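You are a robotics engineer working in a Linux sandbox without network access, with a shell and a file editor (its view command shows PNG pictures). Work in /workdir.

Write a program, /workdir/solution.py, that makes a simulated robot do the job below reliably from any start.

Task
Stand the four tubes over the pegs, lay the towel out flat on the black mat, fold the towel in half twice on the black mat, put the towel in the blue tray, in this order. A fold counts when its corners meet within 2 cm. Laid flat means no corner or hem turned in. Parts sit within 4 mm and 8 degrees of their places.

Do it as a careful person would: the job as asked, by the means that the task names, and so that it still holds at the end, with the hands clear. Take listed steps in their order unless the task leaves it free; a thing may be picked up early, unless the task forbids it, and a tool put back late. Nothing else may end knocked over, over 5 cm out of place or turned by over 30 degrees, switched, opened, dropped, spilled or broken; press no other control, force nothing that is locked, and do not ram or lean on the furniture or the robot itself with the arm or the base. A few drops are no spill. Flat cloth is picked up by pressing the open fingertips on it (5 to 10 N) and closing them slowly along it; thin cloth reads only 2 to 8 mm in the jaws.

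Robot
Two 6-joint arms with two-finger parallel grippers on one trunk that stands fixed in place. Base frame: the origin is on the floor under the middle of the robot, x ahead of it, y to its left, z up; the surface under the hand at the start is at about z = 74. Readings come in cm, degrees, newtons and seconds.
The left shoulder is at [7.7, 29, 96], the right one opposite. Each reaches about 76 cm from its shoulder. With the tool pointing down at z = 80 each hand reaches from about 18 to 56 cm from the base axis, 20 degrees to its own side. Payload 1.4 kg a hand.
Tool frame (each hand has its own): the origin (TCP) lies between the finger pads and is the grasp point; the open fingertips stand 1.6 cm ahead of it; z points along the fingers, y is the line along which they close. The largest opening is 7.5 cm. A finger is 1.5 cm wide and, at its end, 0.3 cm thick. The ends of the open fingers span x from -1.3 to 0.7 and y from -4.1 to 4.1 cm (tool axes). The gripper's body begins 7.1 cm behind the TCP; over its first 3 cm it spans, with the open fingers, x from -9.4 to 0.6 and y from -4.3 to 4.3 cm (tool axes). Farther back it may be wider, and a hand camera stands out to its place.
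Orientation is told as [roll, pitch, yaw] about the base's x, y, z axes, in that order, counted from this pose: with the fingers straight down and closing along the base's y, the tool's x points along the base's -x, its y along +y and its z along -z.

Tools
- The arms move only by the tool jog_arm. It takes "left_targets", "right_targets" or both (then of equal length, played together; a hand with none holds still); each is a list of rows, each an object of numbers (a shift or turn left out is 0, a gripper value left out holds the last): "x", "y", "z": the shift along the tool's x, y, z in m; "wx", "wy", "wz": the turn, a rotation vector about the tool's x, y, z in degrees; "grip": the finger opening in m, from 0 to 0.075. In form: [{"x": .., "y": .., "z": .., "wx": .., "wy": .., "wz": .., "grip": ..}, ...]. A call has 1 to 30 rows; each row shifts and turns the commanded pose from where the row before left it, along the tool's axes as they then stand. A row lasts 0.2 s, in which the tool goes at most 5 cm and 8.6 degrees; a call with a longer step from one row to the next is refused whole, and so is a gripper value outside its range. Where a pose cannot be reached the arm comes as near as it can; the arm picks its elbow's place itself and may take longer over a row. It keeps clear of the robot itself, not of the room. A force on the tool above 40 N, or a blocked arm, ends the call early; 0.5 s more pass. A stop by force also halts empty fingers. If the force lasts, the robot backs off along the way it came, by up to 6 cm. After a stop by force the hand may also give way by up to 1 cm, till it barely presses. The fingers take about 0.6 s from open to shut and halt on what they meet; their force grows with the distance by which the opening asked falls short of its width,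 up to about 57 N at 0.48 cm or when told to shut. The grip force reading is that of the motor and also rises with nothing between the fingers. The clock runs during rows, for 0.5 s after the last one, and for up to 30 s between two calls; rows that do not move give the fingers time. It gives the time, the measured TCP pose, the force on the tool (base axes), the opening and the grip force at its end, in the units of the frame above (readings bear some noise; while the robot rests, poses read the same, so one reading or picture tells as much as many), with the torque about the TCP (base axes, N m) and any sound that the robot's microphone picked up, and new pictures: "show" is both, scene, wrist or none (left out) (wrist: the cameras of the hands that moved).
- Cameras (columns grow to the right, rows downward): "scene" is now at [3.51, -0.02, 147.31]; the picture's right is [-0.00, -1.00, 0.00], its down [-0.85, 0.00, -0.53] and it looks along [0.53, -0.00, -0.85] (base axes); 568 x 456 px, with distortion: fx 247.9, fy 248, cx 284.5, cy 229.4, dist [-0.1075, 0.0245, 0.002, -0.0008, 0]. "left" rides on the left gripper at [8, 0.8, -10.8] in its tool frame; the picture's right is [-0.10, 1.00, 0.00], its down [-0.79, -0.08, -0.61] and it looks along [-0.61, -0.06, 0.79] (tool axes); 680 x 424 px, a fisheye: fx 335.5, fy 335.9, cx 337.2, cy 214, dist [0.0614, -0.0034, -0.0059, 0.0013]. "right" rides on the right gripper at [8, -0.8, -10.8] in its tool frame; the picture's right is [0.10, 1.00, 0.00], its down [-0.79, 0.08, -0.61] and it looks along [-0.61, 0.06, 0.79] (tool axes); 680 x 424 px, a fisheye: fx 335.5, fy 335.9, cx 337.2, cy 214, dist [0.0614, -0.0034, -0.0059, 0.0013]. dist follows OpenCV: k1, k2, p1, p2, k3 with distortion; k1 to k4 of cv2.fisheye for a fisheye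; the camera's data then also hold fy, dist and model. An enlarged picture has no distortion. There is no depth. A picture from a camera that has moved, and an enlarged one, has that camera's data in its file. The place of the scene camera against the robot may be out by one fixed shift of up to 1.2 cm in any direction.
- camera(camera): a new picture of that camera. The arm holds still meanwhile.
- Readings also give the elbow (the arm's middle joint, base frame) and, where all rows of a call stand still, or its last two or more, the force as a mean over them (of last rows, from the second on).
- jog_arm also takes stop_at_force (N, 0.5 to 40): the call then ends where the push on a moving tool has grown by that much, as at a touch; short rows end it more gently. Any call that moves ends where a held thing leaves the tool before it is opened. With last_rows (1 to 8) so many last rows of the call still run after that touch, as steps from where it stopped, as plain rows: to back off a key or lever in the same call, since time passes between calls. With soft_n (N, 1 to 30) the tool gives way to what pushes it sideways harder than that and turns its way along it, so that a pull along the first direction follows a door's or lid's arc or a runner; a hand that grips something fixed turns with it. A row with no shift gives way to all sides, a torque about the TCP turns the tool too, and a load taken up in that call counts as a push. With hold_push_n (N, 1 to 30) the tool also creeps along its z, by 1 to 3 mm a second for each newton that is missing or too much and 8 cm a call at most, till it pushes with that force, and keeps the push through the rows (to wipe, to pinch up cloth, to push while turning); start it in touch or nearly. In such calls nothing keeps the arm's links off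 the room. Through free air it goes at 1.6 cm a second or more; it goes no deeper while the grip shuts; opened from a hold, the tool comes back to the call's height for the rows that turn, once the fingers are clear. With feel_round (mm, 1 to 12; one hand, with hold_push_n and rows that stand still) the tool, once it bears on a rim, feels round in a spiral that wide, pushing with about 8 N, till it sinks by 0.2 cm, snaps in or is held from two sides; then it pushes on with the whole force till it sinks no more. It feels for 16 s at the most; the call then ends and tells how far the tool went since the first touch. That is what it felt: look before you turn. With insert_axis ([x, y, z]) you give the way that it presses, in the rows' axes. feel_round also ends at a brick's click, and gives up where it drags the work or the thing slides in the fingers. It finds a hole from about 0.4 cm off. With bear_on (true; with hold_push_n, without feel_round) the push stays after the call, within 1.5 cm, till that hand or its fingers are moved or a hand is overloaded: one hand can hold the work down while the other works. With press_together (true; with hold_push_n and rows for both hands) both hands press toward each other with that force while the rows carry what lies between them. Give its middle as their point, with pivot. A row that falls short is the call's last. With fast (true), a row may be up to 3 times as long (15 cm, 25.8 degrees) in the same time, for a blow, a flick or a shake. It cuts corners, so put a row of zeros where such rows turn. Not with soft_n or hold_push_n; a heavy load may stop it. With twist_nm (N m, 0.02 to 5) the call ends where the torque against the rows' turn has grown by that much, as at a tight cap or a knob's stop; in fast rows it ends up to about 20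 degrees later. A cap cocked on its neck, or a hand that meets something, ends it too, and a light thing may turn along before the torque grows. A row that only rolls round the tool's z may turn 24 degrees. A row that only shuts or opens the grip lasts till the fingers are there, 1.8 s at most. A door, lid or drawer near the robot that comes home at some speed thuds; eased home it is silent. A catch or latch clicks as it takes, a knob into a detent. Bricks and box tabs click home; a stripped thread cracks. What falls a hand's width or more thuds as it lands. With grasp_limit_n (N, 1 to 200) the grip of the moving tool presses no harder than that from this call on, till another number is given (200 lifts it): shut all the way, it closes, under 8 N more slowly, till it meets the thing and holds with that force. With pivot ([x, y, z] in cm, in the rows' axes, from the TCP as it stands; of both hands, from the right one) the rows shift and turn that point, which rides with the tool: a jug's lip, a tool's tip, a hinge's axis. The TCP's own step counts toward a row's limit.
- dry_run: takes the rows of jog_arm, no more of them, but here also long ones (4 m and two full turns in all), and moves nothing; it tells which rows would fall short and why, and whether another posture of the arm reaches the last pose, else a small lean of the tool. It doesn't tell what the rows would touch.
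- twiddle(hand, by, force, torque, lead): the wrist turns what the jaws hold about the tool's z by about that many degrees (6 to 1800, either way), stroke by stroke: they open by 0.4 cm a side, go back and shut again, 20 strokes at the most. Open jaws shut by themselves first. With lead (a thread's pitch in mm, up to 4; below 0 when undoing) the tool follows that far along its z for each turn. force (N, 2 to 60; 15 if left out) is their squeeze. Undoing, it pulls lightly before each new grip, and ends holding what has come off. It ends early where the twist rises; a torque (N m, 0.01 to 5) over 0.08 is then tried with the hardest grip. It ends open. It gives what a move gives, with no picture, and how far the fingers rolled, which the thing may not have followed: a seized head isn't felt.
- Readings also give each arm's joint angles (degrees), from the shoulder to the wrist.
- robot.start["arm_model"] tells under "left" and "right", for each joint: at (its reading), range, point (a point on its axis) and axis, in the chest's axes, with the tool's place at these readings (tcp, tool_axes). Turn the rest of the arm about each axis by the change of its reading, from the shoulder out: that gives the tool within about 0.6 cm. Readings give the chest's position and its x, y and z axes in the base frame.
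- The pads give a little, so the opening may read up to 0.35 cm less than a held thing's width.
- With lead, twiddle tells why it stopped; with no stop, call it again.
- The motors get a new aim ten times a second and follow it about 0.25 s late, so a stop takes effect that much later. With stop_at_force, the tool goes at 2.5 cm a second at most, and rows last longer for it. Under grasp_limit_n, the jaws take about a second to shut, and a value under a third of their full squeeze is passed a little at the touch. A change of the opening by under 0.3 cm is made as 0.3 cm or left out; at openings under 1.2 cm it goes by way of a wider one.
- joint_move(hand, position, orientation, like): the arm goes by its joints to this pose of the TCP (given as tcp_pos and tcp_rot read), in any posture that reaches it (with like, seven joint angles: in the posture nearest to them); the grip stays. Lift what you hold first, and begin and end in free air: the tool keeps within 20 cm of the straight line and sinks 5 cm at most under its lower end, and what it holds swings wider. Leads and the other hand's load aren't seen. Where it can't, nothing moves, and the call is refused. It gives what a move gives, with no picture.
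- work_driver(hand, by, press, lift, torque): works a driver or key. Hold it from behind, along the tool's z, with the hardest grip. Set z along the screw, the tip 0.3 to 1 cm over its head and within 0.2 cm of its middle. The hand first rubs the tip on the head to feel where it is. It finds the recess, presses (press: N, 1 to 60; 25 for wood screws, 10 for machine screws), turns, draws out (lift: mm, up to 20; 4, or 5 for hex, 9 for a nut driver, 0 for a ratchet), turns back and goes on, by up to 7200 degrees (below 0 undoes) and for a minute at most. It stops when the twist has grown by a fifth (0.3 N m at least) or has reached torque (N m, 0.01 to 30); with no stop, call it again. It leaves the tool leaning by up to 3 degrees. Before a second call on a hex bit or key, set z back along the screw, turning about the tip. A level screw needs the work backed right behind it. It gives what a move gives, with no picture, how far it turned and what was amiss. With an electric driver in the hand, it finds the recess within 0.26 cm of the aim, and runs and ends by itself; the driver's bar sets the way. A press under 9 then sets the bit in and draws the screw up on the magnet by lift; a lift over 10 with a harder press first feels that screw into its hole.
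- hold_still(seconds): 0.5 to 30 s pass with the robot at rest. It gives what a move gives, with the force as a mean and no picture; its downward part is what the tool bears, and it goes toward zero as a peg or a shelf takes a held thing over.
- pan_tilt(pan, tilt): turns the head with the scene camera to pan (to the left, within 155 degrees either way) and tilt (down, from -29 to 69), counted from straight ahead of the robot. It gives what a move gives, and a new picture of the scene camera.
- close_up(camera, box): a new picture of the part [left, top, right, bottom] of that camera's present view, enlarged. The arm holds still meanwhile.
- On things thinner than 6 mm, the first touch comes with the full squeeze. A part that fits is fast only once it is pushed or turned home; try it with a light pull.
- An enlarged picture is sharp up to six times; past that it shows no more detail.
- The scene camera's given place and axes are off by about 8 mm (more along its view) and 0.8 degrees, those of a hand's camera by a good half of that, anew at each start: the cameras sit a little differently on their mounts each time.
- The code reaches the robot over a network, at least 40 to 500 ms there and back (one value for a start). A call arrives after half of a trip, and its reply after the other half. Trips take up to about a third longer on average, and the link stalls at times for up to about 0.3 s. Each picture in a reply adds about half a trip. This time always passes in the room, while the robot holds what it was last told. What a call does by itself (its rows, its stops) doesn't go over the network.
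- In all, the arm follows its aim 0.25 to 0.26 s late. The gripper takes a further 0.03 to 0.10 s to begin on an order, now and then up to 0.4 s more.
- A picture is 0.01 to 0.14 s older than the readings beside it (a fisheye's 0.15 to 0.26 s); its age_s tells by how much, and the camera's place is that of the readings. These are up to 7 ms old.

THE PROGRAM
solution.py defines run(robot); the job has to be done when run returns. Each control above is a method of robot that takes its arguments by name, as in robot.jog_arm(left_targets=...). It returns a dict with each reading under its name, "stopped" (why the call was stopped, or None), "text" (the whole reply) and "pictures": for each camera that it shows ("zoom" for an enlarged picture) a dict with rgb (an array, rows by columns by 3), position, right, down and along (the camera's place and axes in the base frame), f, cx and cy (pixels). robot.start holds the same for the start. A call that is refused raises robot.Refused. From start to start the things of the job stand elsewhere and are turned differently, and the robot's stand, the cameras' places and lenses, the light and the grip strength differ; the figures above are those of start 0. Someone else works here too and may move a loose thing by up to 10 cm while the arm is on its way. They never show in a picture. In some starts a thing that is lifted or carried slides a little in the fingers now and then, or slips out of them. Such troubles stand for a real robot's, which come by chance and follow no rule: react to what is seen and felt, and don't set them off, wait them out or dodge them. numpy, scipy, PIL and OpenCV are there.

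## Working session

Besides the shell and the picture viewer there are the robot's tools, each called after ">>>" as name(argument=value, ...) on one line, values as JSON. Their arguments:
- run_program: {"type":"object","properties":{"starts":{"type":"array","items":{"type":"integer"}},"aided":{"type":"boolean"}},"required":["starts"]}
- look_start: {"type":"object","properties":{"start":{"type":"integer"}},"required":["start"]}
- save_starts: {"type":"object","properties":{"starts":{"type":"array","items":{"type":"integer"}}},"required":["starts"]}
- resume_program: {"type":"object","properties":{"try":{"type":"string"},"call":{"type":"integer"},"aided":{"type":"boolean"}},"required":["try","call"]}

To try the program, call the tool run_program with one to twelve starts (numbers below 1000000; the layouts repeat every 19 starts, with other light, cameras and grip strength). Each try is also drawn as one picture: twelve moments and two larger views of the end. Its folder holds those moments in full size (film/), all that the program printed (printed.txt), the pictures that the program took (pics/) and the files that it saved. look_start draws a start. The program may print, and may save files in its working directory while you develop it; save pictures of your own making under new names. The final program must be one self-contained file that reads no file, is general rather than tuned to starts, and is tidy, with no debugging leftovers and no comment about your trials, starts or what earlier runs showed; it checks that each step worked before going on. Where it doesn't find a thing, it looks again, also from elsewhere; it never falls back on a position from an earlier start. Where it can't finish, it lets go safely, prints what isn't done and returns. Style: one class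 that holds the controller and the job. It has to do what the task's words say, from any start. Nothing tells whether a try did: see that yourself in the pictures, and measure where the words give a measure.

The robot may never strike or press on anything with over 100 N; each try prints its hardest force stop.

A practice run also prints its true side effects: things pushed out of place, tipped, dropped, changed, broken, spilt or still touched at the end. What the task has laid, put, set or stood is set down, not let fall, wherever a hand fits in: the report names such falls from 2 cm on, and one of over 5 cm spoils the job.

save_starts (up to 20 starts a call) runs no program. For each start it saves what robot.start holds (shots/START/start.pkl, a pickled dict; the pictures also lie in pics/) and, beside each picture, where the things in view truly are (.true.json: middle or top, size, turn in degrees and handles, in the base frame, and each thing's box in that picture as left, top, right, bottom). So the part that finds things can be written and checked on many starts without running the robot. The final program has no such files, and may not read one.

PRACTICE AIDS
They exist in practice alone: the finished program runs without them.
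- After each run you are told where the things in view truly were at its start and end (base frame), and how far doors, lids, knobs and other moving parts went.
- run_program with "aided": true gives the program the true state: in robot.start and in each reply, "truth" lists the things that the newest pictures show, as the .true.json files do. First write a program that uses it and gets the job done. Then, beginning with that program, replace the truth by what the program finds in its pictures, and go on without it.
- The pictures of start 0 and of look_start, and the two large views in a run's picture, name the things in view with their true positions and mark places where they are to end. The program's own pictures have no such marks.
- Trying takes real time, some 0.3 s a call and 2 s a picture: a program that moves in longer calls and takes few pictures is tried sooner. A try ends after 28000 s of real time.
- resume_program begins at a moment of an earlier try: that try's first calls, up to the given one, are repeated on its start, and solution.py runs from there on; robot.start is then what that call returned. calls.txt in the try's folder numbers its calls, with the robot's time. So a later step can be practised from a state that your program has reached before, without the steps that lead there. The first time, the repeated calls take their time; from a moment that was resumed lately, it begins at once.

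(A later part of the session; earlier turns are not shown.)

View /workdir/pics/m.png

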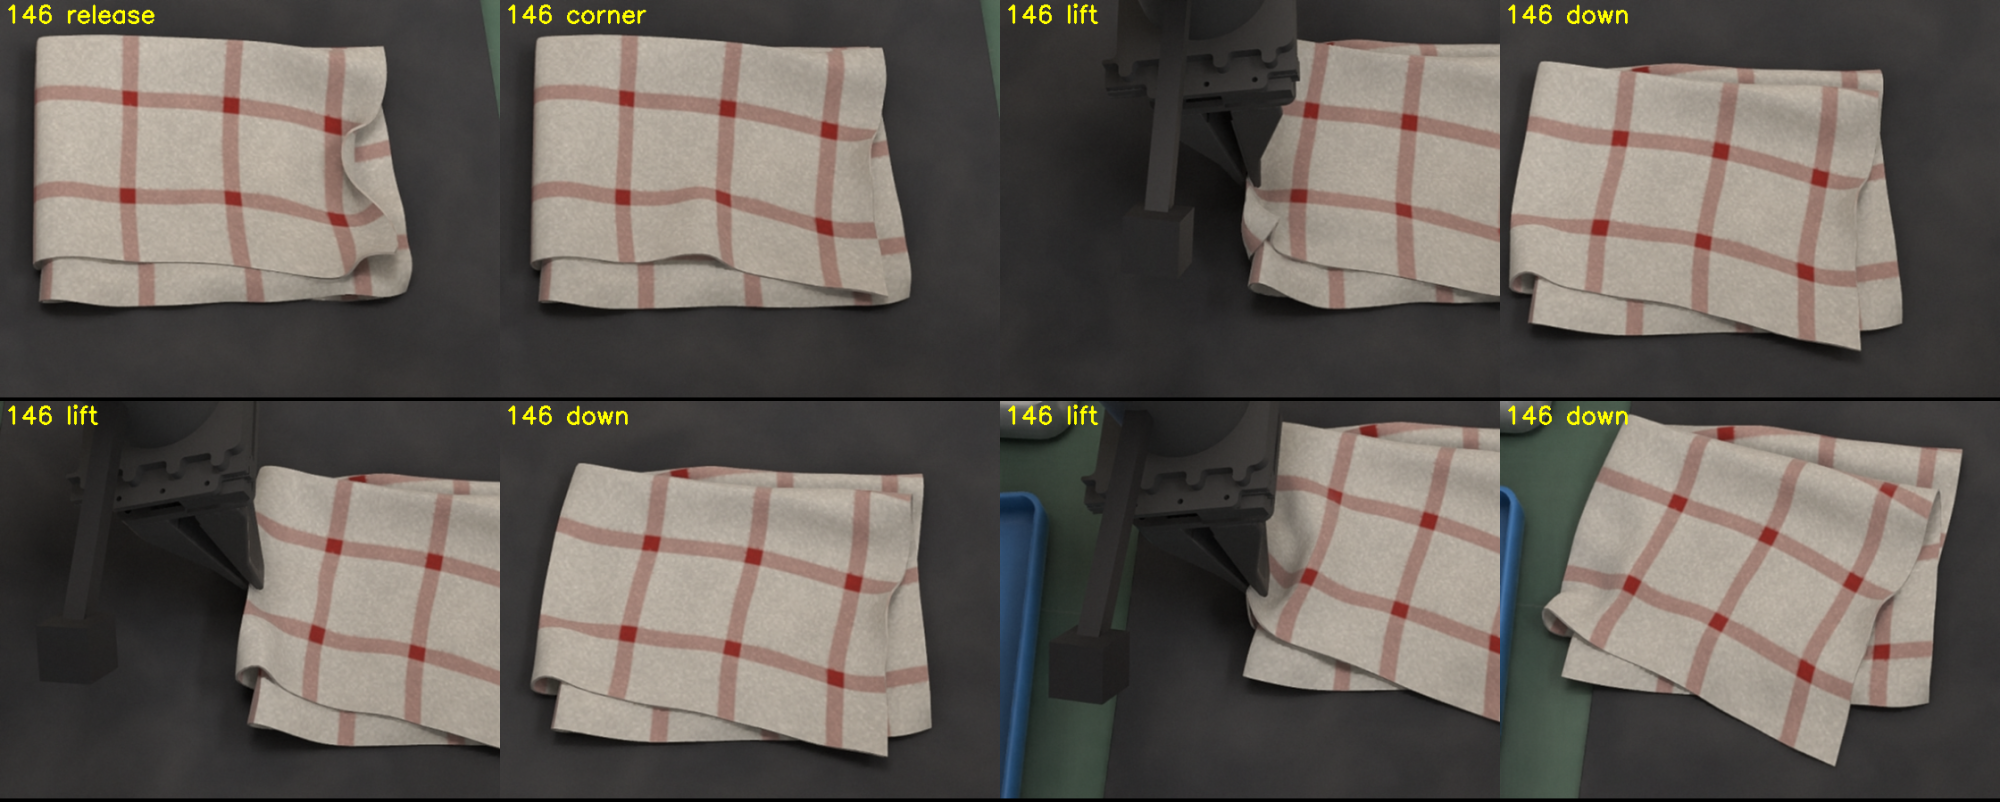

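```bash
cd /workdir; wc -l src/*.py; cat src/a_head.py src/b_geom.py src/c_motion.py
```

```text
  106 src/a_head.py
  174 src/b_geom.py
  139 src/c_motion.py
  219 src/d_cam.py
  120 src/e_tubes_see.py
  161 src/f_tubes.py
  199 src/g_cloth_see.py
  355 src/h_cloth.py
  109 src/i_fold.py
 1582 total
"""Stand four tubes over the pegs, spread the towel, fold it twice and put it in the tray.

Lengths are in cm and angles in degrees.  A pose is (position, 3 x 3 axes) of a hand's TCP.
"""
import contextlib
import itertools

import cv2
import numpy as np
from scipy import ndimage
from scipy.optimize import least_squares
from scipy.spatial.transform import Rotation

HANDS = ("left", "right")
OTHER = {"left": "right", "right": "left"}
SIDE = {"left": 1, "right": -1}
AHEAD, LEFT, UP = np.eye(3)
SIDES = np.array([-AHEAD, AHEAD, LEFT, -LEFT])  # of the spread towel: near, far, left, right
CORNERS = np.array([[0, 2], [0, 3], [1, 2], [1, 3]])  # the sides that meet in each
FINGERS_DOWN = np.diag([-1.0, 1.0, -1.0])

# The arm, with the joints in the order: yaw, shoulder, elbow, wrist pitch, wrist side, roll.
ARM_BASE = {"left": np.array([6.0, 30.0, 96.0]), "right": np.array([6.0, -30.0, 96.0])}
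SHOULDER, UPPER_ARM, FOREARM, WRIST, HAND = 2.0, 26.4, (24.5, 6.0), 7.4, np.array([4.4, 0, 16.63])
LINKS = (([0, 0, 0], 2, 1, 0), ([SHOULDER, 0, 0], 1, 1, 0), ([0, 0, UPPER_ARM], 1, 1, 90),  # offset, axis, sign, zero
         ([FOREARM[0], 0, FOREARM[1]], 1, 1, 90), ([0, 0, -WRIST], 0, 1, 0), ([0, 0, 0], 2, -1, 0))
JOINT_LOW = np.array([-140.0, -75.0, 29.0, -88.0, -88.0, -118.0])  # a straighter elbow wobbles
JOINT_HIGH = np.array([140.0, 118.0, 175.0, 88.0, 88.0, 118.0])
FRICTION = np.array([0.35, 1.3, 0.9, 0.75, 0.9, 0.8])  # how far a moving joint trails its aim
SAG = np.array([0.0, 0.2, 0.0, 0.1, 0.0, 0.0])
LAG = np.array([0.0, 0.0, 0.0, 0.7, 0.5, 0.5])  # in rows: the wrist follows later than the arm
STIFFNESS = np.array([80.0, 80.0, 80.0, 10.0, 10.0, 10.0])  # N m / rad
ROW_NAMES, ROW_LIMITS = ("x", "y", "z", "wx", "wy", "wz"), np.array([0.0495, 8.5])
FINGERTIP = np.array([0.0, 0.0, 1.6])
# The robot's shape: balls that hold hand, forearm and upper arm, points on the hand's body and
# camera (both in the tool's axes), and the rounded front edge (x, z, radius) of its plate.
HAND_BALLS = np.array([[0, 0, 0], [-4.4, 0, -9], [8, 0, -10.8], [-4.4, 0, -17]])
BALL_SIZES = np.r_[3.5, 7.7, 3.5, 6.5, [6.0] * 3, 8.0, [3.0] * 7]
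HAND_SKIN = np.array([*itertools.product((-9.4, -6, -2.7, 0.6), (-4.3, -1.4, 1.4, 4.3), (-7.1,)),
                      *itertools.product((-9.4, 0.6), (-4.3, -1.4, 1.4, 4.3), (-10, -13)),
                      *itertools.product((6, 10), (-2.5, 0, 2.5), (-12.6, -9))])
FINGER_SKIN = np.array([[x, side * (3 - z / 4), z] for side in (1, -1) for z in (1.6, -0.5, -2.5, -4.5, -6.5)
                        for x in (0.5, min(z, 0) - 1)])
PLATE_EDGE = (14.1, 82.3, 3.5)
PLATE_TOP = np.array([[15, 15, 86], [15, -15, 86], [7, -15, 86], [7, 15, 86]])
ROOM = 2.0  # what is wanted round the arm
# What the hand hides of its own camera's picture, and how unsure the calibrated figures are.
OWN_HAND = np.array([[60, 424], [85, 310], [165, 200], [235, 148], [280, 148], [275, 315],
                     [395, 315], [395, 148], [450, 148], [520, 200], [600, 310], [620, 424]])
ARM_DOUBT = np.r_[2, 2, 2, 3, 3, 3, 0.5, 0.5, 1.2, 1.2, 1.2, 0.3, 0.3, 0.3, 0.3, 0.3, 0.5, 0.4, 0.4, 0.4]
SCENE_DOUBT = np.r_[1.0, 1.0, 1.2, 0.8, 0.8, 0.8]
# Postures over the mat for calibrating: ahead, outward, height; heading inward, lean, tip inward.
CALIBRATION = ((-19, 18, 20, -20, 10, 30), (-7, 12, 11, -20, -30, 10), (-5, 1, 11, -30, -20, 10),
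               (-8, 6, 11, -50, 20, 30), (6, 7, 11, 0, 20, 0), (-16, -2, 20, 30, 10, 0),
               (3, 17, 14, 110, 20, -10), (-17, 16, 14, 70, -20, -10))

TABLE_Z, MAT_Z = 74.0, 74.3
BASE_Z = 75.45  # of the drainer
TUBE = np.array([[0, 1.33], [6.25, 1.33], [6.5, 1.13]])  # rings: height, radius
PEG = np.array([[0, 0.85], [3.2, 0.85], [3.6, 0.45]])
PEG_SPACING = 6.0
PEG_BIAS = 0.2  # how much farther off than the held tube a peg seems to the hand's camera
CELL = 0.1  # of plan views
GREY = 60.0  # pictures are balanced so that dark grey has this value
TOWEL = (33.5, 25.5)  # length and width
AREA = TOWEL[0] * TOWEL[1]
HEM = (1.1, 3.6)  # how far the outermost red stripes may be from the towel's edges
CHECK = 5.0  # from stripe to stripe
TRAY, TRAY_FLOOR, TRAY_RIM = np.array([11.0, 9.0]), 74.4, 76.2  # half its length and width, and its heights
FLING = 14.0  # cm a row: so fast that the cloth's free edge trails behind
PASSES, STALLS = 30, 4  # how often the towel may be laid anew, and how often by both hands to no gain
# The ways of the two folds: the part of the way, the height as a share of the way, and the part of the last tilt.
ARCH = ((0.1, 0.15, -0.3), (0.3, 0.34, 0), (0.5, 0.4, 0.35), (0.73, 0.27, 0.85), (0.91, 0.11, 1), (1, 0, 1))
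PEEL = ((0.07, 0.08, 0), (0.17, 0.12, 0.1), (0.33, 0.14, 0.4), (0.8, 0.13, 1), (0.95, 0.07, 1), (1, 0, 1))
RIM_WAY = ((-17, 6), (-3, 6), (4.3, 4.8), (6.3, 1.3))  # of the folded towel's fold: along the tray, and the height


class Unfinished(Exception):
    """A step could not be done."""


class Blocked(Unfinished):
    """A hand met something, or lost what it held."""


class Job:
    """The controller and the job."""

    def __init__(self, robot):
        self.robot = robot
        self.now = dict(robot.start)
        self.arm_error = {hand: np.zeros(len(ARM_DOUBT)) for hand in HANDS}
        self.scene_error = np.zeros(6)
        self.gains = {}
        self.sightings = []
        self.mat = None  # x, y, yaw, half depth, half width
        self.wall = np.inf  # its y
        self.obstacles = []  # upright cylinders: x, y, radius, top
        self.sent, self.goal, self.lead = {}, {}, {}
        self.tube = None  # foot and axis, in the tool's axes, of the tube that is held
        self.tabs = {}  # how the cloth lies in each hand that holds it
        self.drift = 0.0  # how much farther ahead than it was meant to the towel tends to land
        self.dice = np.random.default_rng(0)  # so that a step is not tried twice in the very same way
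        turns = np.stack(self.every(*[np.arange(-96, 97, 12)] * 3), -1)
        self.nudges = Rotation.from_rotvec(turns[self.length(turns) < 100], degrees=True).as_matrix()

    # ------------------------------------------------------------------ geometry

    @staticmethod
    def turn(vector):
        """Rotation matrix of a rotation vector."""
        return cv2.Rodrigues(np.radians(np.asarray(vector, float)))[0]

    @staticmethod
    def turn_between(a, b):
        """Rotation vector, in the axes a, that leads from the axes a to the axes b."""
        return Rotation.from_matrix(np.swapaxes(a, -1, -2) @ b).as_rotvec(degrees=True)

    @staticmethod
    def angle_between(a, b):
        return np.degrees(np.arccos(np.clip(((a * b).sum((-2, -1)) - 1) / 2, -1, 1)))

    @staticmethod
    def about(axis, angle):
        """Rotation matrices for angles about the x, y or z axis (0, 1 or 2)."""
        c, s = np.cos(np.radians(angle)), np.sin(np.radians(angle))
        i, j = (axis + 1) % 3, (axis + 2) % 3
        m = np.zeros(np.shape(angle) + (3, 3))
        m[..., axis, axis], m[..., i, i], m[..., j, j], m[..., j, i], m[..., i, j] = 1, c, c, s, -s
        return m

    @staticmethod
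    def length(v):
        return np.linalg.norm(v, axis=-1)

    def unit(self, v):
        return np.asarray(v, float) / (self.length(v)[..., None] + 1e-12)

    @staticmethod
    def heading(v):
        return np.degrees(np.arctan2(v[..., 1], v[..., 0]))

    def level(self, heading):
        """Level unit vector with this heading."""
        return self.about(2, heading)[..., 0]

    @staticmethod
    def every(*ranges):
        """All combinations of the values, as one flat array for each range."""
        return [values.ravel() for values in np.meshgrid(*ranges, indexing="ij")]

    def axes(self, heading=0.0, lean=0.0, side=0.0):
        """Tool axes: the fingers lean from straight down toward the heading, then to its left."""
        return self.about(2, heading) @ self.about(1, np.negative(lean)) @ self.about(0, side) @ FINGERS_DOWN

    def chain(self, hand, q):
        """Nominal pose at the joint angles q, and each joint's point and axis."""
        p, frame, points, spins = ARM_BASE[hand] + 0 * q[..., :3], np.eye(3), [], []
        for joint, (offset, axis, sign, zero) in enumerate(LINKS):
            p = p + frame @ offset
            frame = frame @ self.about(axis, sign * (q[..., joint] - zero))
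            points.append(p)
            spins.append(sign * frame[..., axis])
        frame = frame @ FINGERS_DOWN
        return (p + frame @ HAND, frame), np.stack(points, -2), np.stack(spins, -2)

    def solve(self, hand, pose):
        """Nominal joint angles for a pose; out of reach the elbow comes out under its limit."""
        p, frame = pose
        wrist = p - frame @ HAND - ARM_BASE[hand]
        yaw = self.heading(wrist)
        frame = self.about(2, -yaw) @ frame
        side, pitch = np.arcsin(np.clip(frame[..., 1, 2], -1, 1)), np.arctan2(frame[..., 0, 2], -frame[..., 2, 2])
        roll = np.arctan2(frame[..., 1, 0], frame[..., 1, 1])
        r = self.length(wrist[..., :2]) - SHOULDER - WRIST * np.sin(pitch)
        h = wrist[..., 2] + WRIST * np.cos(pitch)
        fore = np.hypot(*FOREARM)
        c = (r * r + h * h - UPPER_ARM ** 2 - fore ** 2) / (2 * UPPER_ARM * fore)
        crook = np.arctan2(FOREARM[1], FOREARM[0])
        straightest = np.cos(np.radians(JOINT_LOW[2]) - crook)
        bend = np.arccos(np.clip(c, -1, straightest))
        shoulder = np.arctan2(r, h) - np.arctan2(fore * np.sin(bend), UPPER_ARM + fore * np.cos(bend))
        shoulder, elbow, pitch, side, roll = np.degrees([shoulder, bend + crook, pitch, side, roll])
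        beyond = 40 * np.maximum(c - straightest, 0)
        return np.stack([yaw, shoulder, elbow - beyond, 180 - pitch - shoulder - elbow, side, roll], -1)

    @staticmethod
    def joint_errors(q, error):
        """True less read joint angles: fixed offsets, and the bending under the arm's weight."""
        upper, fore = np.sin(np.radians(q[..., 1:2])), np.sin(np.radians(q[..., 1:2] + q[..., 2:3] - 14))
        return error[:6] + error[6] * (upper + fore) * np.eye(6)[1] + error[7] * fore * np.eye(6)[2]

    def true_pose(self, hand, q, error=None):
        """Where the hand really is when its joints read q."""
        error = self.arm_error[hand] if error is None else error
        p, frame = self.chain(hand, q + self.joint_errors(q, error))[0]
        tilt = self.turn(error[11:14])
        return ARM_BASE[hand] + error[8:11] + (p - ARM_BASE[hand]) @ tilt.T, tilt @ frame

    def joints_for(self, hand, pose):
        """The joint readings at which the hand really has this pose."""
        error = self.arm_error[hand]
        tilt = self.turn(error[11:14])
        q = self.solve(hand, (ARM_BASE[hand] + (pose[0] - ARM_BASE[hand] - error[8:11]) @ tilt, tilt.T @ pose[1]))
        return q - self.joint_errors(q, error)

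    def joints(self, hand):
        q = np.delete(np.array(self.now[hand + "_joint angles"], float), 2) - [0, 0, 0, 0, 90, 0]
        return q * ([-1, 1, 1, 1, 1, -1] if hand == "left" else [1, 1, 1, 1, -1, 1])

    def pose(self, hand):
        return self.true_pose(hand, self.joints(hand))

    def aim(self, hand):
        """The pose that the hand was last sent to."""
        return self.true_pose(hand, self.goal[hand])

    @staticmethod
    def at_tip(tip, frame):
        """The pose that puts the fingertips at a point."""
        return np.asarray(tip, float) - frame @ FINGERTIP, frame

    def tip(self, hand):
        p, frame = self.pose(hand)
        return p + frame @ FINGERTIP

    def bearing(self, hand, point):
        return self.heading(point - ARM_BASE[hand])

    # ------------------------------------------------------------- room to move

    @staticmethod
    def carried(pose, points):
        """Where points that are given in the tool's axes lie at a pose."""
        return pose[0][..., None, :] + points @ np.swapaxes(pose[1], -1, -2)

    def balls(self, hand, q):
        """The middles of the balls (BALL_SIZES) that hold the hand, the forearm and the upper arm."""
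        pose, points, _ = self.chain(hand, q)
        shoulder, elbow, wrist = np.moveaxis(points[..., 1:4, :], -2, 0)
        return np.concatenate([self.carried(pose, HAND_BALLS), np.linspace(wrist, elbow, 4, axis=-2),
                               np.linspace(elbow, shoulder, 7, axis=-2)], -2)

    def gap(self, balls, others, sizes=BALL_SIZES, other_sizes=BALL_SIZES):
        between = self.length(balls[..., :, None, :] - others[..., None, :, :])
        return (between - sizes[:, None] - other_sizes).min((-2, -1))

    def room(self, hand, pose, other=None):
        """How far, in cm, the arm at poses stays from its limits, the robot, the wall and what is on the table.

        other is the pose of the other hand, where that one matters.
        """
        q = self.joints_for(hand, pose)
        balls, skin = self.balls(hand, q), self.carried(pose, HAND_SKIN)
        plate = np.hypot(np.maximum(balls[..., :4, 0] - PLATE_EDGE[0], 0), balls[..., :4, 2] - PLATE_EDGE[1])
        rooms = [np.minimum(q - JOINT_LOW, JOINT_HIGH - q).min(-1) / 3,
                 (plate - PLATE_EDGE[2] - BALL_SIZES[:4]).min(-1),
                 self.gap(balls[..., :4, :], balls[..., 8:, :], BALL_SIZES[:4], BALL_SIZES[8:]),
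                 (self.wall - balls[..., 1] - BALL_SIZES).min(-1),
                 skin[..., 2].min(-1) - TABLE_Z]
        skin = np.concatenate([skin, self.carried(pose, FINGER_SKIN)], -2)
        for x, y, radius, top in self.obstacles:
            apart = np.maximum(self.length(skin[..., :2] - [x, y]) - radius, skin[..., 2] - top).min(-1)
            rooms.append(np.where(self.length(pose[0][..., :2] - [x, y]) < 1.5, np.inf, apart))  # between the fingers
        if other is not None:
            rooms.append(self.gap(balls, self.balls(OTHER[hand], self.joints_for(OTHER[hand], other))))
        return np.min(rooms, axis=0)

    def best(self, hand, tips, frames, cost, other=None):
        """The number of the cheapest of the axes with room at all its fingertip points, and that room."""
        room = np.min([self.room(hand, self.at_tip(tip, frames), other) for tip in tips], axis=0)
        number = np.argmin(cost + 40 * np.maximum(ROOM - room, 0))
        return number, room[number]

    def easy(self, hand, tip, frame, before, other=None):
        """The fingertips at a point, with axes that have room and are near to the given ones and to those before."""
        frames = frame @ self.nudges
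        cost = self.angle_between(frame, frames) + 0.5 * self.angle_between(before, frames)
        return self.at_tip(tip, frames[self.best(hand, [tip], frames, cost, other)[0]])

    # -------------------------------------------------------------------- motion

    def call(self, tool, **arguments):
        reply = getattr(self.robot, tool)(**arguments)
        self.now.update(reply)
        return reply

    def take_over(self, hand, q):
        """Start afresh from joint angles, reached by the robot's own joint move, which tells it what to aim at."""
        p, frame = self.chain(hand, q)[0]
        angles = Rotation.from_matrix(frame @ FINGERS_DOWN).as_euler("xyz", degrees=True)
        try:
            there = not self.call("joint_move", hand=hand, position=p.tolist(), orientation=angles.tolist(),
                                  like=list(self.now[hand + "_joint angles"]))["stopped"]
        except self.robot.Refused:
            there = False
        self.sent[hand] = self.goal[hand] = q if there else self.joints(hand)
        self.lead[hand] = np.zeros(6)

    def send(self, aims, grips=None, fast=False, again=True):
        """Play joint aims (hand: list) and openings (hand: one number, or one for each of the first aims)."""
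        path, firsts = [dict(self.sent)], []
        for aim in zip(*aims.values()):
            for parts in itertools.count(1):
                steps = {hand: np.linspace(path[-1][hand], q, parts + 1) for hand, q in zip(aims, aim)}
                if all(np.all(self.length(self.rows(hand, steps[hand]).reshape(-1, 2, 3)) < ROW_LIMITS * (3 if fast else 1))
                       for hand in aims):
                    break
            firsts.append(len(path) - 1)
            path += [{hand: steps[hand][i + 1] for hand in aims} for i in range(parts)]
        rows = {hand: [dict(zip(ROW_NAMES, row)) for row in self.rows(hand, np.array([q[hand] for q in path])).tolist()]
                for hand in aims}
        for hand, openings in (grips or {}).items():
            for first, opening in zip(firsts, np.atleast_1d(openings)):
                rows[hand][first]["grip"] = float(opening) / 100
        for first in range(0, len(path) - 1, 30):
            reply = self.call("jog_arm", fast=fast, **{hand + "_targets": rows[hand][first:first + 30] for hand in aims})
            self.sent.update(path[:first + 31][-1])
            if reply["stopped"] or "hand out of reach" in reply["text"]:
                goals, rest = dict(self.goal), path[min(first + 30, len(path) - 1):]
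                for hand in aims:
                    self.take_over(hand, self.joints(hand))
                if reply["stopped"] or not again:
                    raise Blocked(reply["stopped"] or "a pose was out of reach")
                self.goal = goals
                self.send({hand: [q[hand] for q in rest] for hand in aims}, again=False)
                return

    def rows(self, hand, path):
        """The rows of jog_arm that lead along a path of joint angles."""
        p, frames = self.chain(hand, path)[0]
        shifts = np.einsum("nij,ni->nj", frames[:-1], np.diff(p, axis=0)) / 100
        return np.c_[shifts, self.turn_between(frames[:-1], frames[1:])]

    def follow(self, paths, grips=None, fast=False, forces=None):
        """Follow paths of joint angles, each joint's aim leading it by its friction and its lag.

        forces (hand: vector, in N) are what the fingertips are to exert meanwhile.
        """
        aims = {hand: [] for hand in paths}
        for hand, path in paths.items():
            for q in np.clip([*path, path[-1]], JOINT_LOW + 1, JOINT_HIGH - 1):
                change, self.goal[hand] = q - self.goal[hand], q
                self.lead[hand] = np.clip(self.lead[hand] + 6 * change, -FRICTION, FRICTION)
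                (p, frame), points, spins = self.chain(hand, q)
                torque = np.cross(spins, p + frame @ FINGERTIP - points) @ (forces[hand] if forces else 0 * UP) / 100
                ahead = self.lead[hand] + np.clip(LAG * change, -6, 6) + np.degrees(torque / STIFFNESS)
                aims[hand].append(np.clip(q + ahead - SAG, JOINT_LOW, JOINT_HIGH))
        self.send(aims, grips, fast)

    def line(self, a, b, count):
        turn = self.turn_between(a[1], b[1])
        return [(a[0] + (b[0] - a[0]) * s, a[1] @ self.turn(turn * s))
                for s in np.arange(1, count + 1) / count]

    def glide(self, ways, step=3.5, grips=None):
        """Move hands together in straight lines through their lists of poses."""
        at = {hand: self.aim(hand) for hand in ways}
        paths = {hand: [] for hand in ways}
        for poses in zip(*ways.values()):
            to = dict(zip(ways, poses))
            count = 1 + int(max(max(self.length(to[hand][0] - at[hand][0]) / step,
                                    self.angle_between(at[hand][1], to[hand][1]) / max(7.5, 1.7 * step)) for hand in ways))
            for hand in ways:
                paths[hand] += [self.joints_for(hand, pose) for pose in self.line(at[hand], to[hand], count)]
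            at = to
        self.follow(paths, grips, fast=step > 5)

    def move(self, hand, *poses, step=3.5, grip=None):
        self.glide({hand: poses}, step, None if grip is None else {hand: grip})

    def sweep(self, poses, grip=None):
        """Move hands (hand: pose) through free air, evenly in their joints, in an arch if need be."""
        ends = {hand: np.array([self.goal[hand], self.joints_for(hand, pose)]) for hand, pose in poses.items()}
        count = max(int(np.ptp(ends[hand], axis=0).max() / 15) + 2 for hand in ends)
        arch = np.sin(np.linspace(0, np.pi, count + 1))[:, None] * UP
        paths = {}
        for hand in ends:
            p, frame = self.true_pose(hand, np.linspace(*ends[hand], count + 1))
            p[:, 2] = np.maximum(p[:, 2], np.linspace(p[0, 2], p[-1, 2], count + 1))
            ways = (p + np.arange(0, 13, 3)[:, None, None] * arch, frame)
            room = np.minimum(self.room(hand, (ways[0], np.broadcast_to(frame, (5, *frame.shape)))), ROOM)
            paths[hand] = self.joints_for(hand, (ways[0][np.argmax(room.sum(1).round(1))], frame))[1:]
        self.follow(paths, None if grip is None else dict.fromkeys(paths, grip))

    def settle(self, *hands, within=0.2, tries=4):
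        """Nudge the joints that friction has left short, till the hands are where they were sent."""
        for _ in range(tries):
            aims = {}
            for hand in hands:
                (p, frame), (goal, goal_frame) = self.pose(hand), self.aim(hand)
                if max(np.linalg.norm(p - goal), np.linalg.norm(self.turn_between(frame, goal_frame)) / 6) < within:
                    continue
                short, lead = self.goal[hand] - self.joints(hand), self.lead[hand]
                pushing = short * lead > 0
                nudged = np.where(pushing, np.sign(short) * np.maximum(np.abs(lead + short), 0.8 * FRICTION),
                                  0.8 * FRICTION * np.sign(short))
                self.lead[hand] = np.clip(np.where(np.abs(short) > within / 2, nudged, lead),
                                          -2.5 * FRICTION, 2.5 * FRICTION)
                aims[hand] = [np.clip(self.goal[hand] + self.lead[hand] - SAG, JOINT_LOW, JOINT_HIGH)]
            if not aims:
                return
            self.send(aims)

    def grip(self, openings):
        """Open or shut fingers (hand: opening) while the hands stand."""
        self.send({hand: [self.sent[hand]] for hand in openings}, openings)

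    def squeeze(self, hands, force):
        """Limit how hard, and so how fast, the fingers shut."""
        for hand in hands:
            self.call("jog_arm", grasp_limit_n=force, **{hand + "_targets": [{"x": 0}]})

    def parked(self, hand):
        return ARM_BASE[hand] + [13.5, -1 if hand == "left" else -5, 0], self.axes(-15 if hand == "left" else -5)

    def park(self, *hands):
        self.sweep({hand: self.parked(hand) for hand in hands})
```

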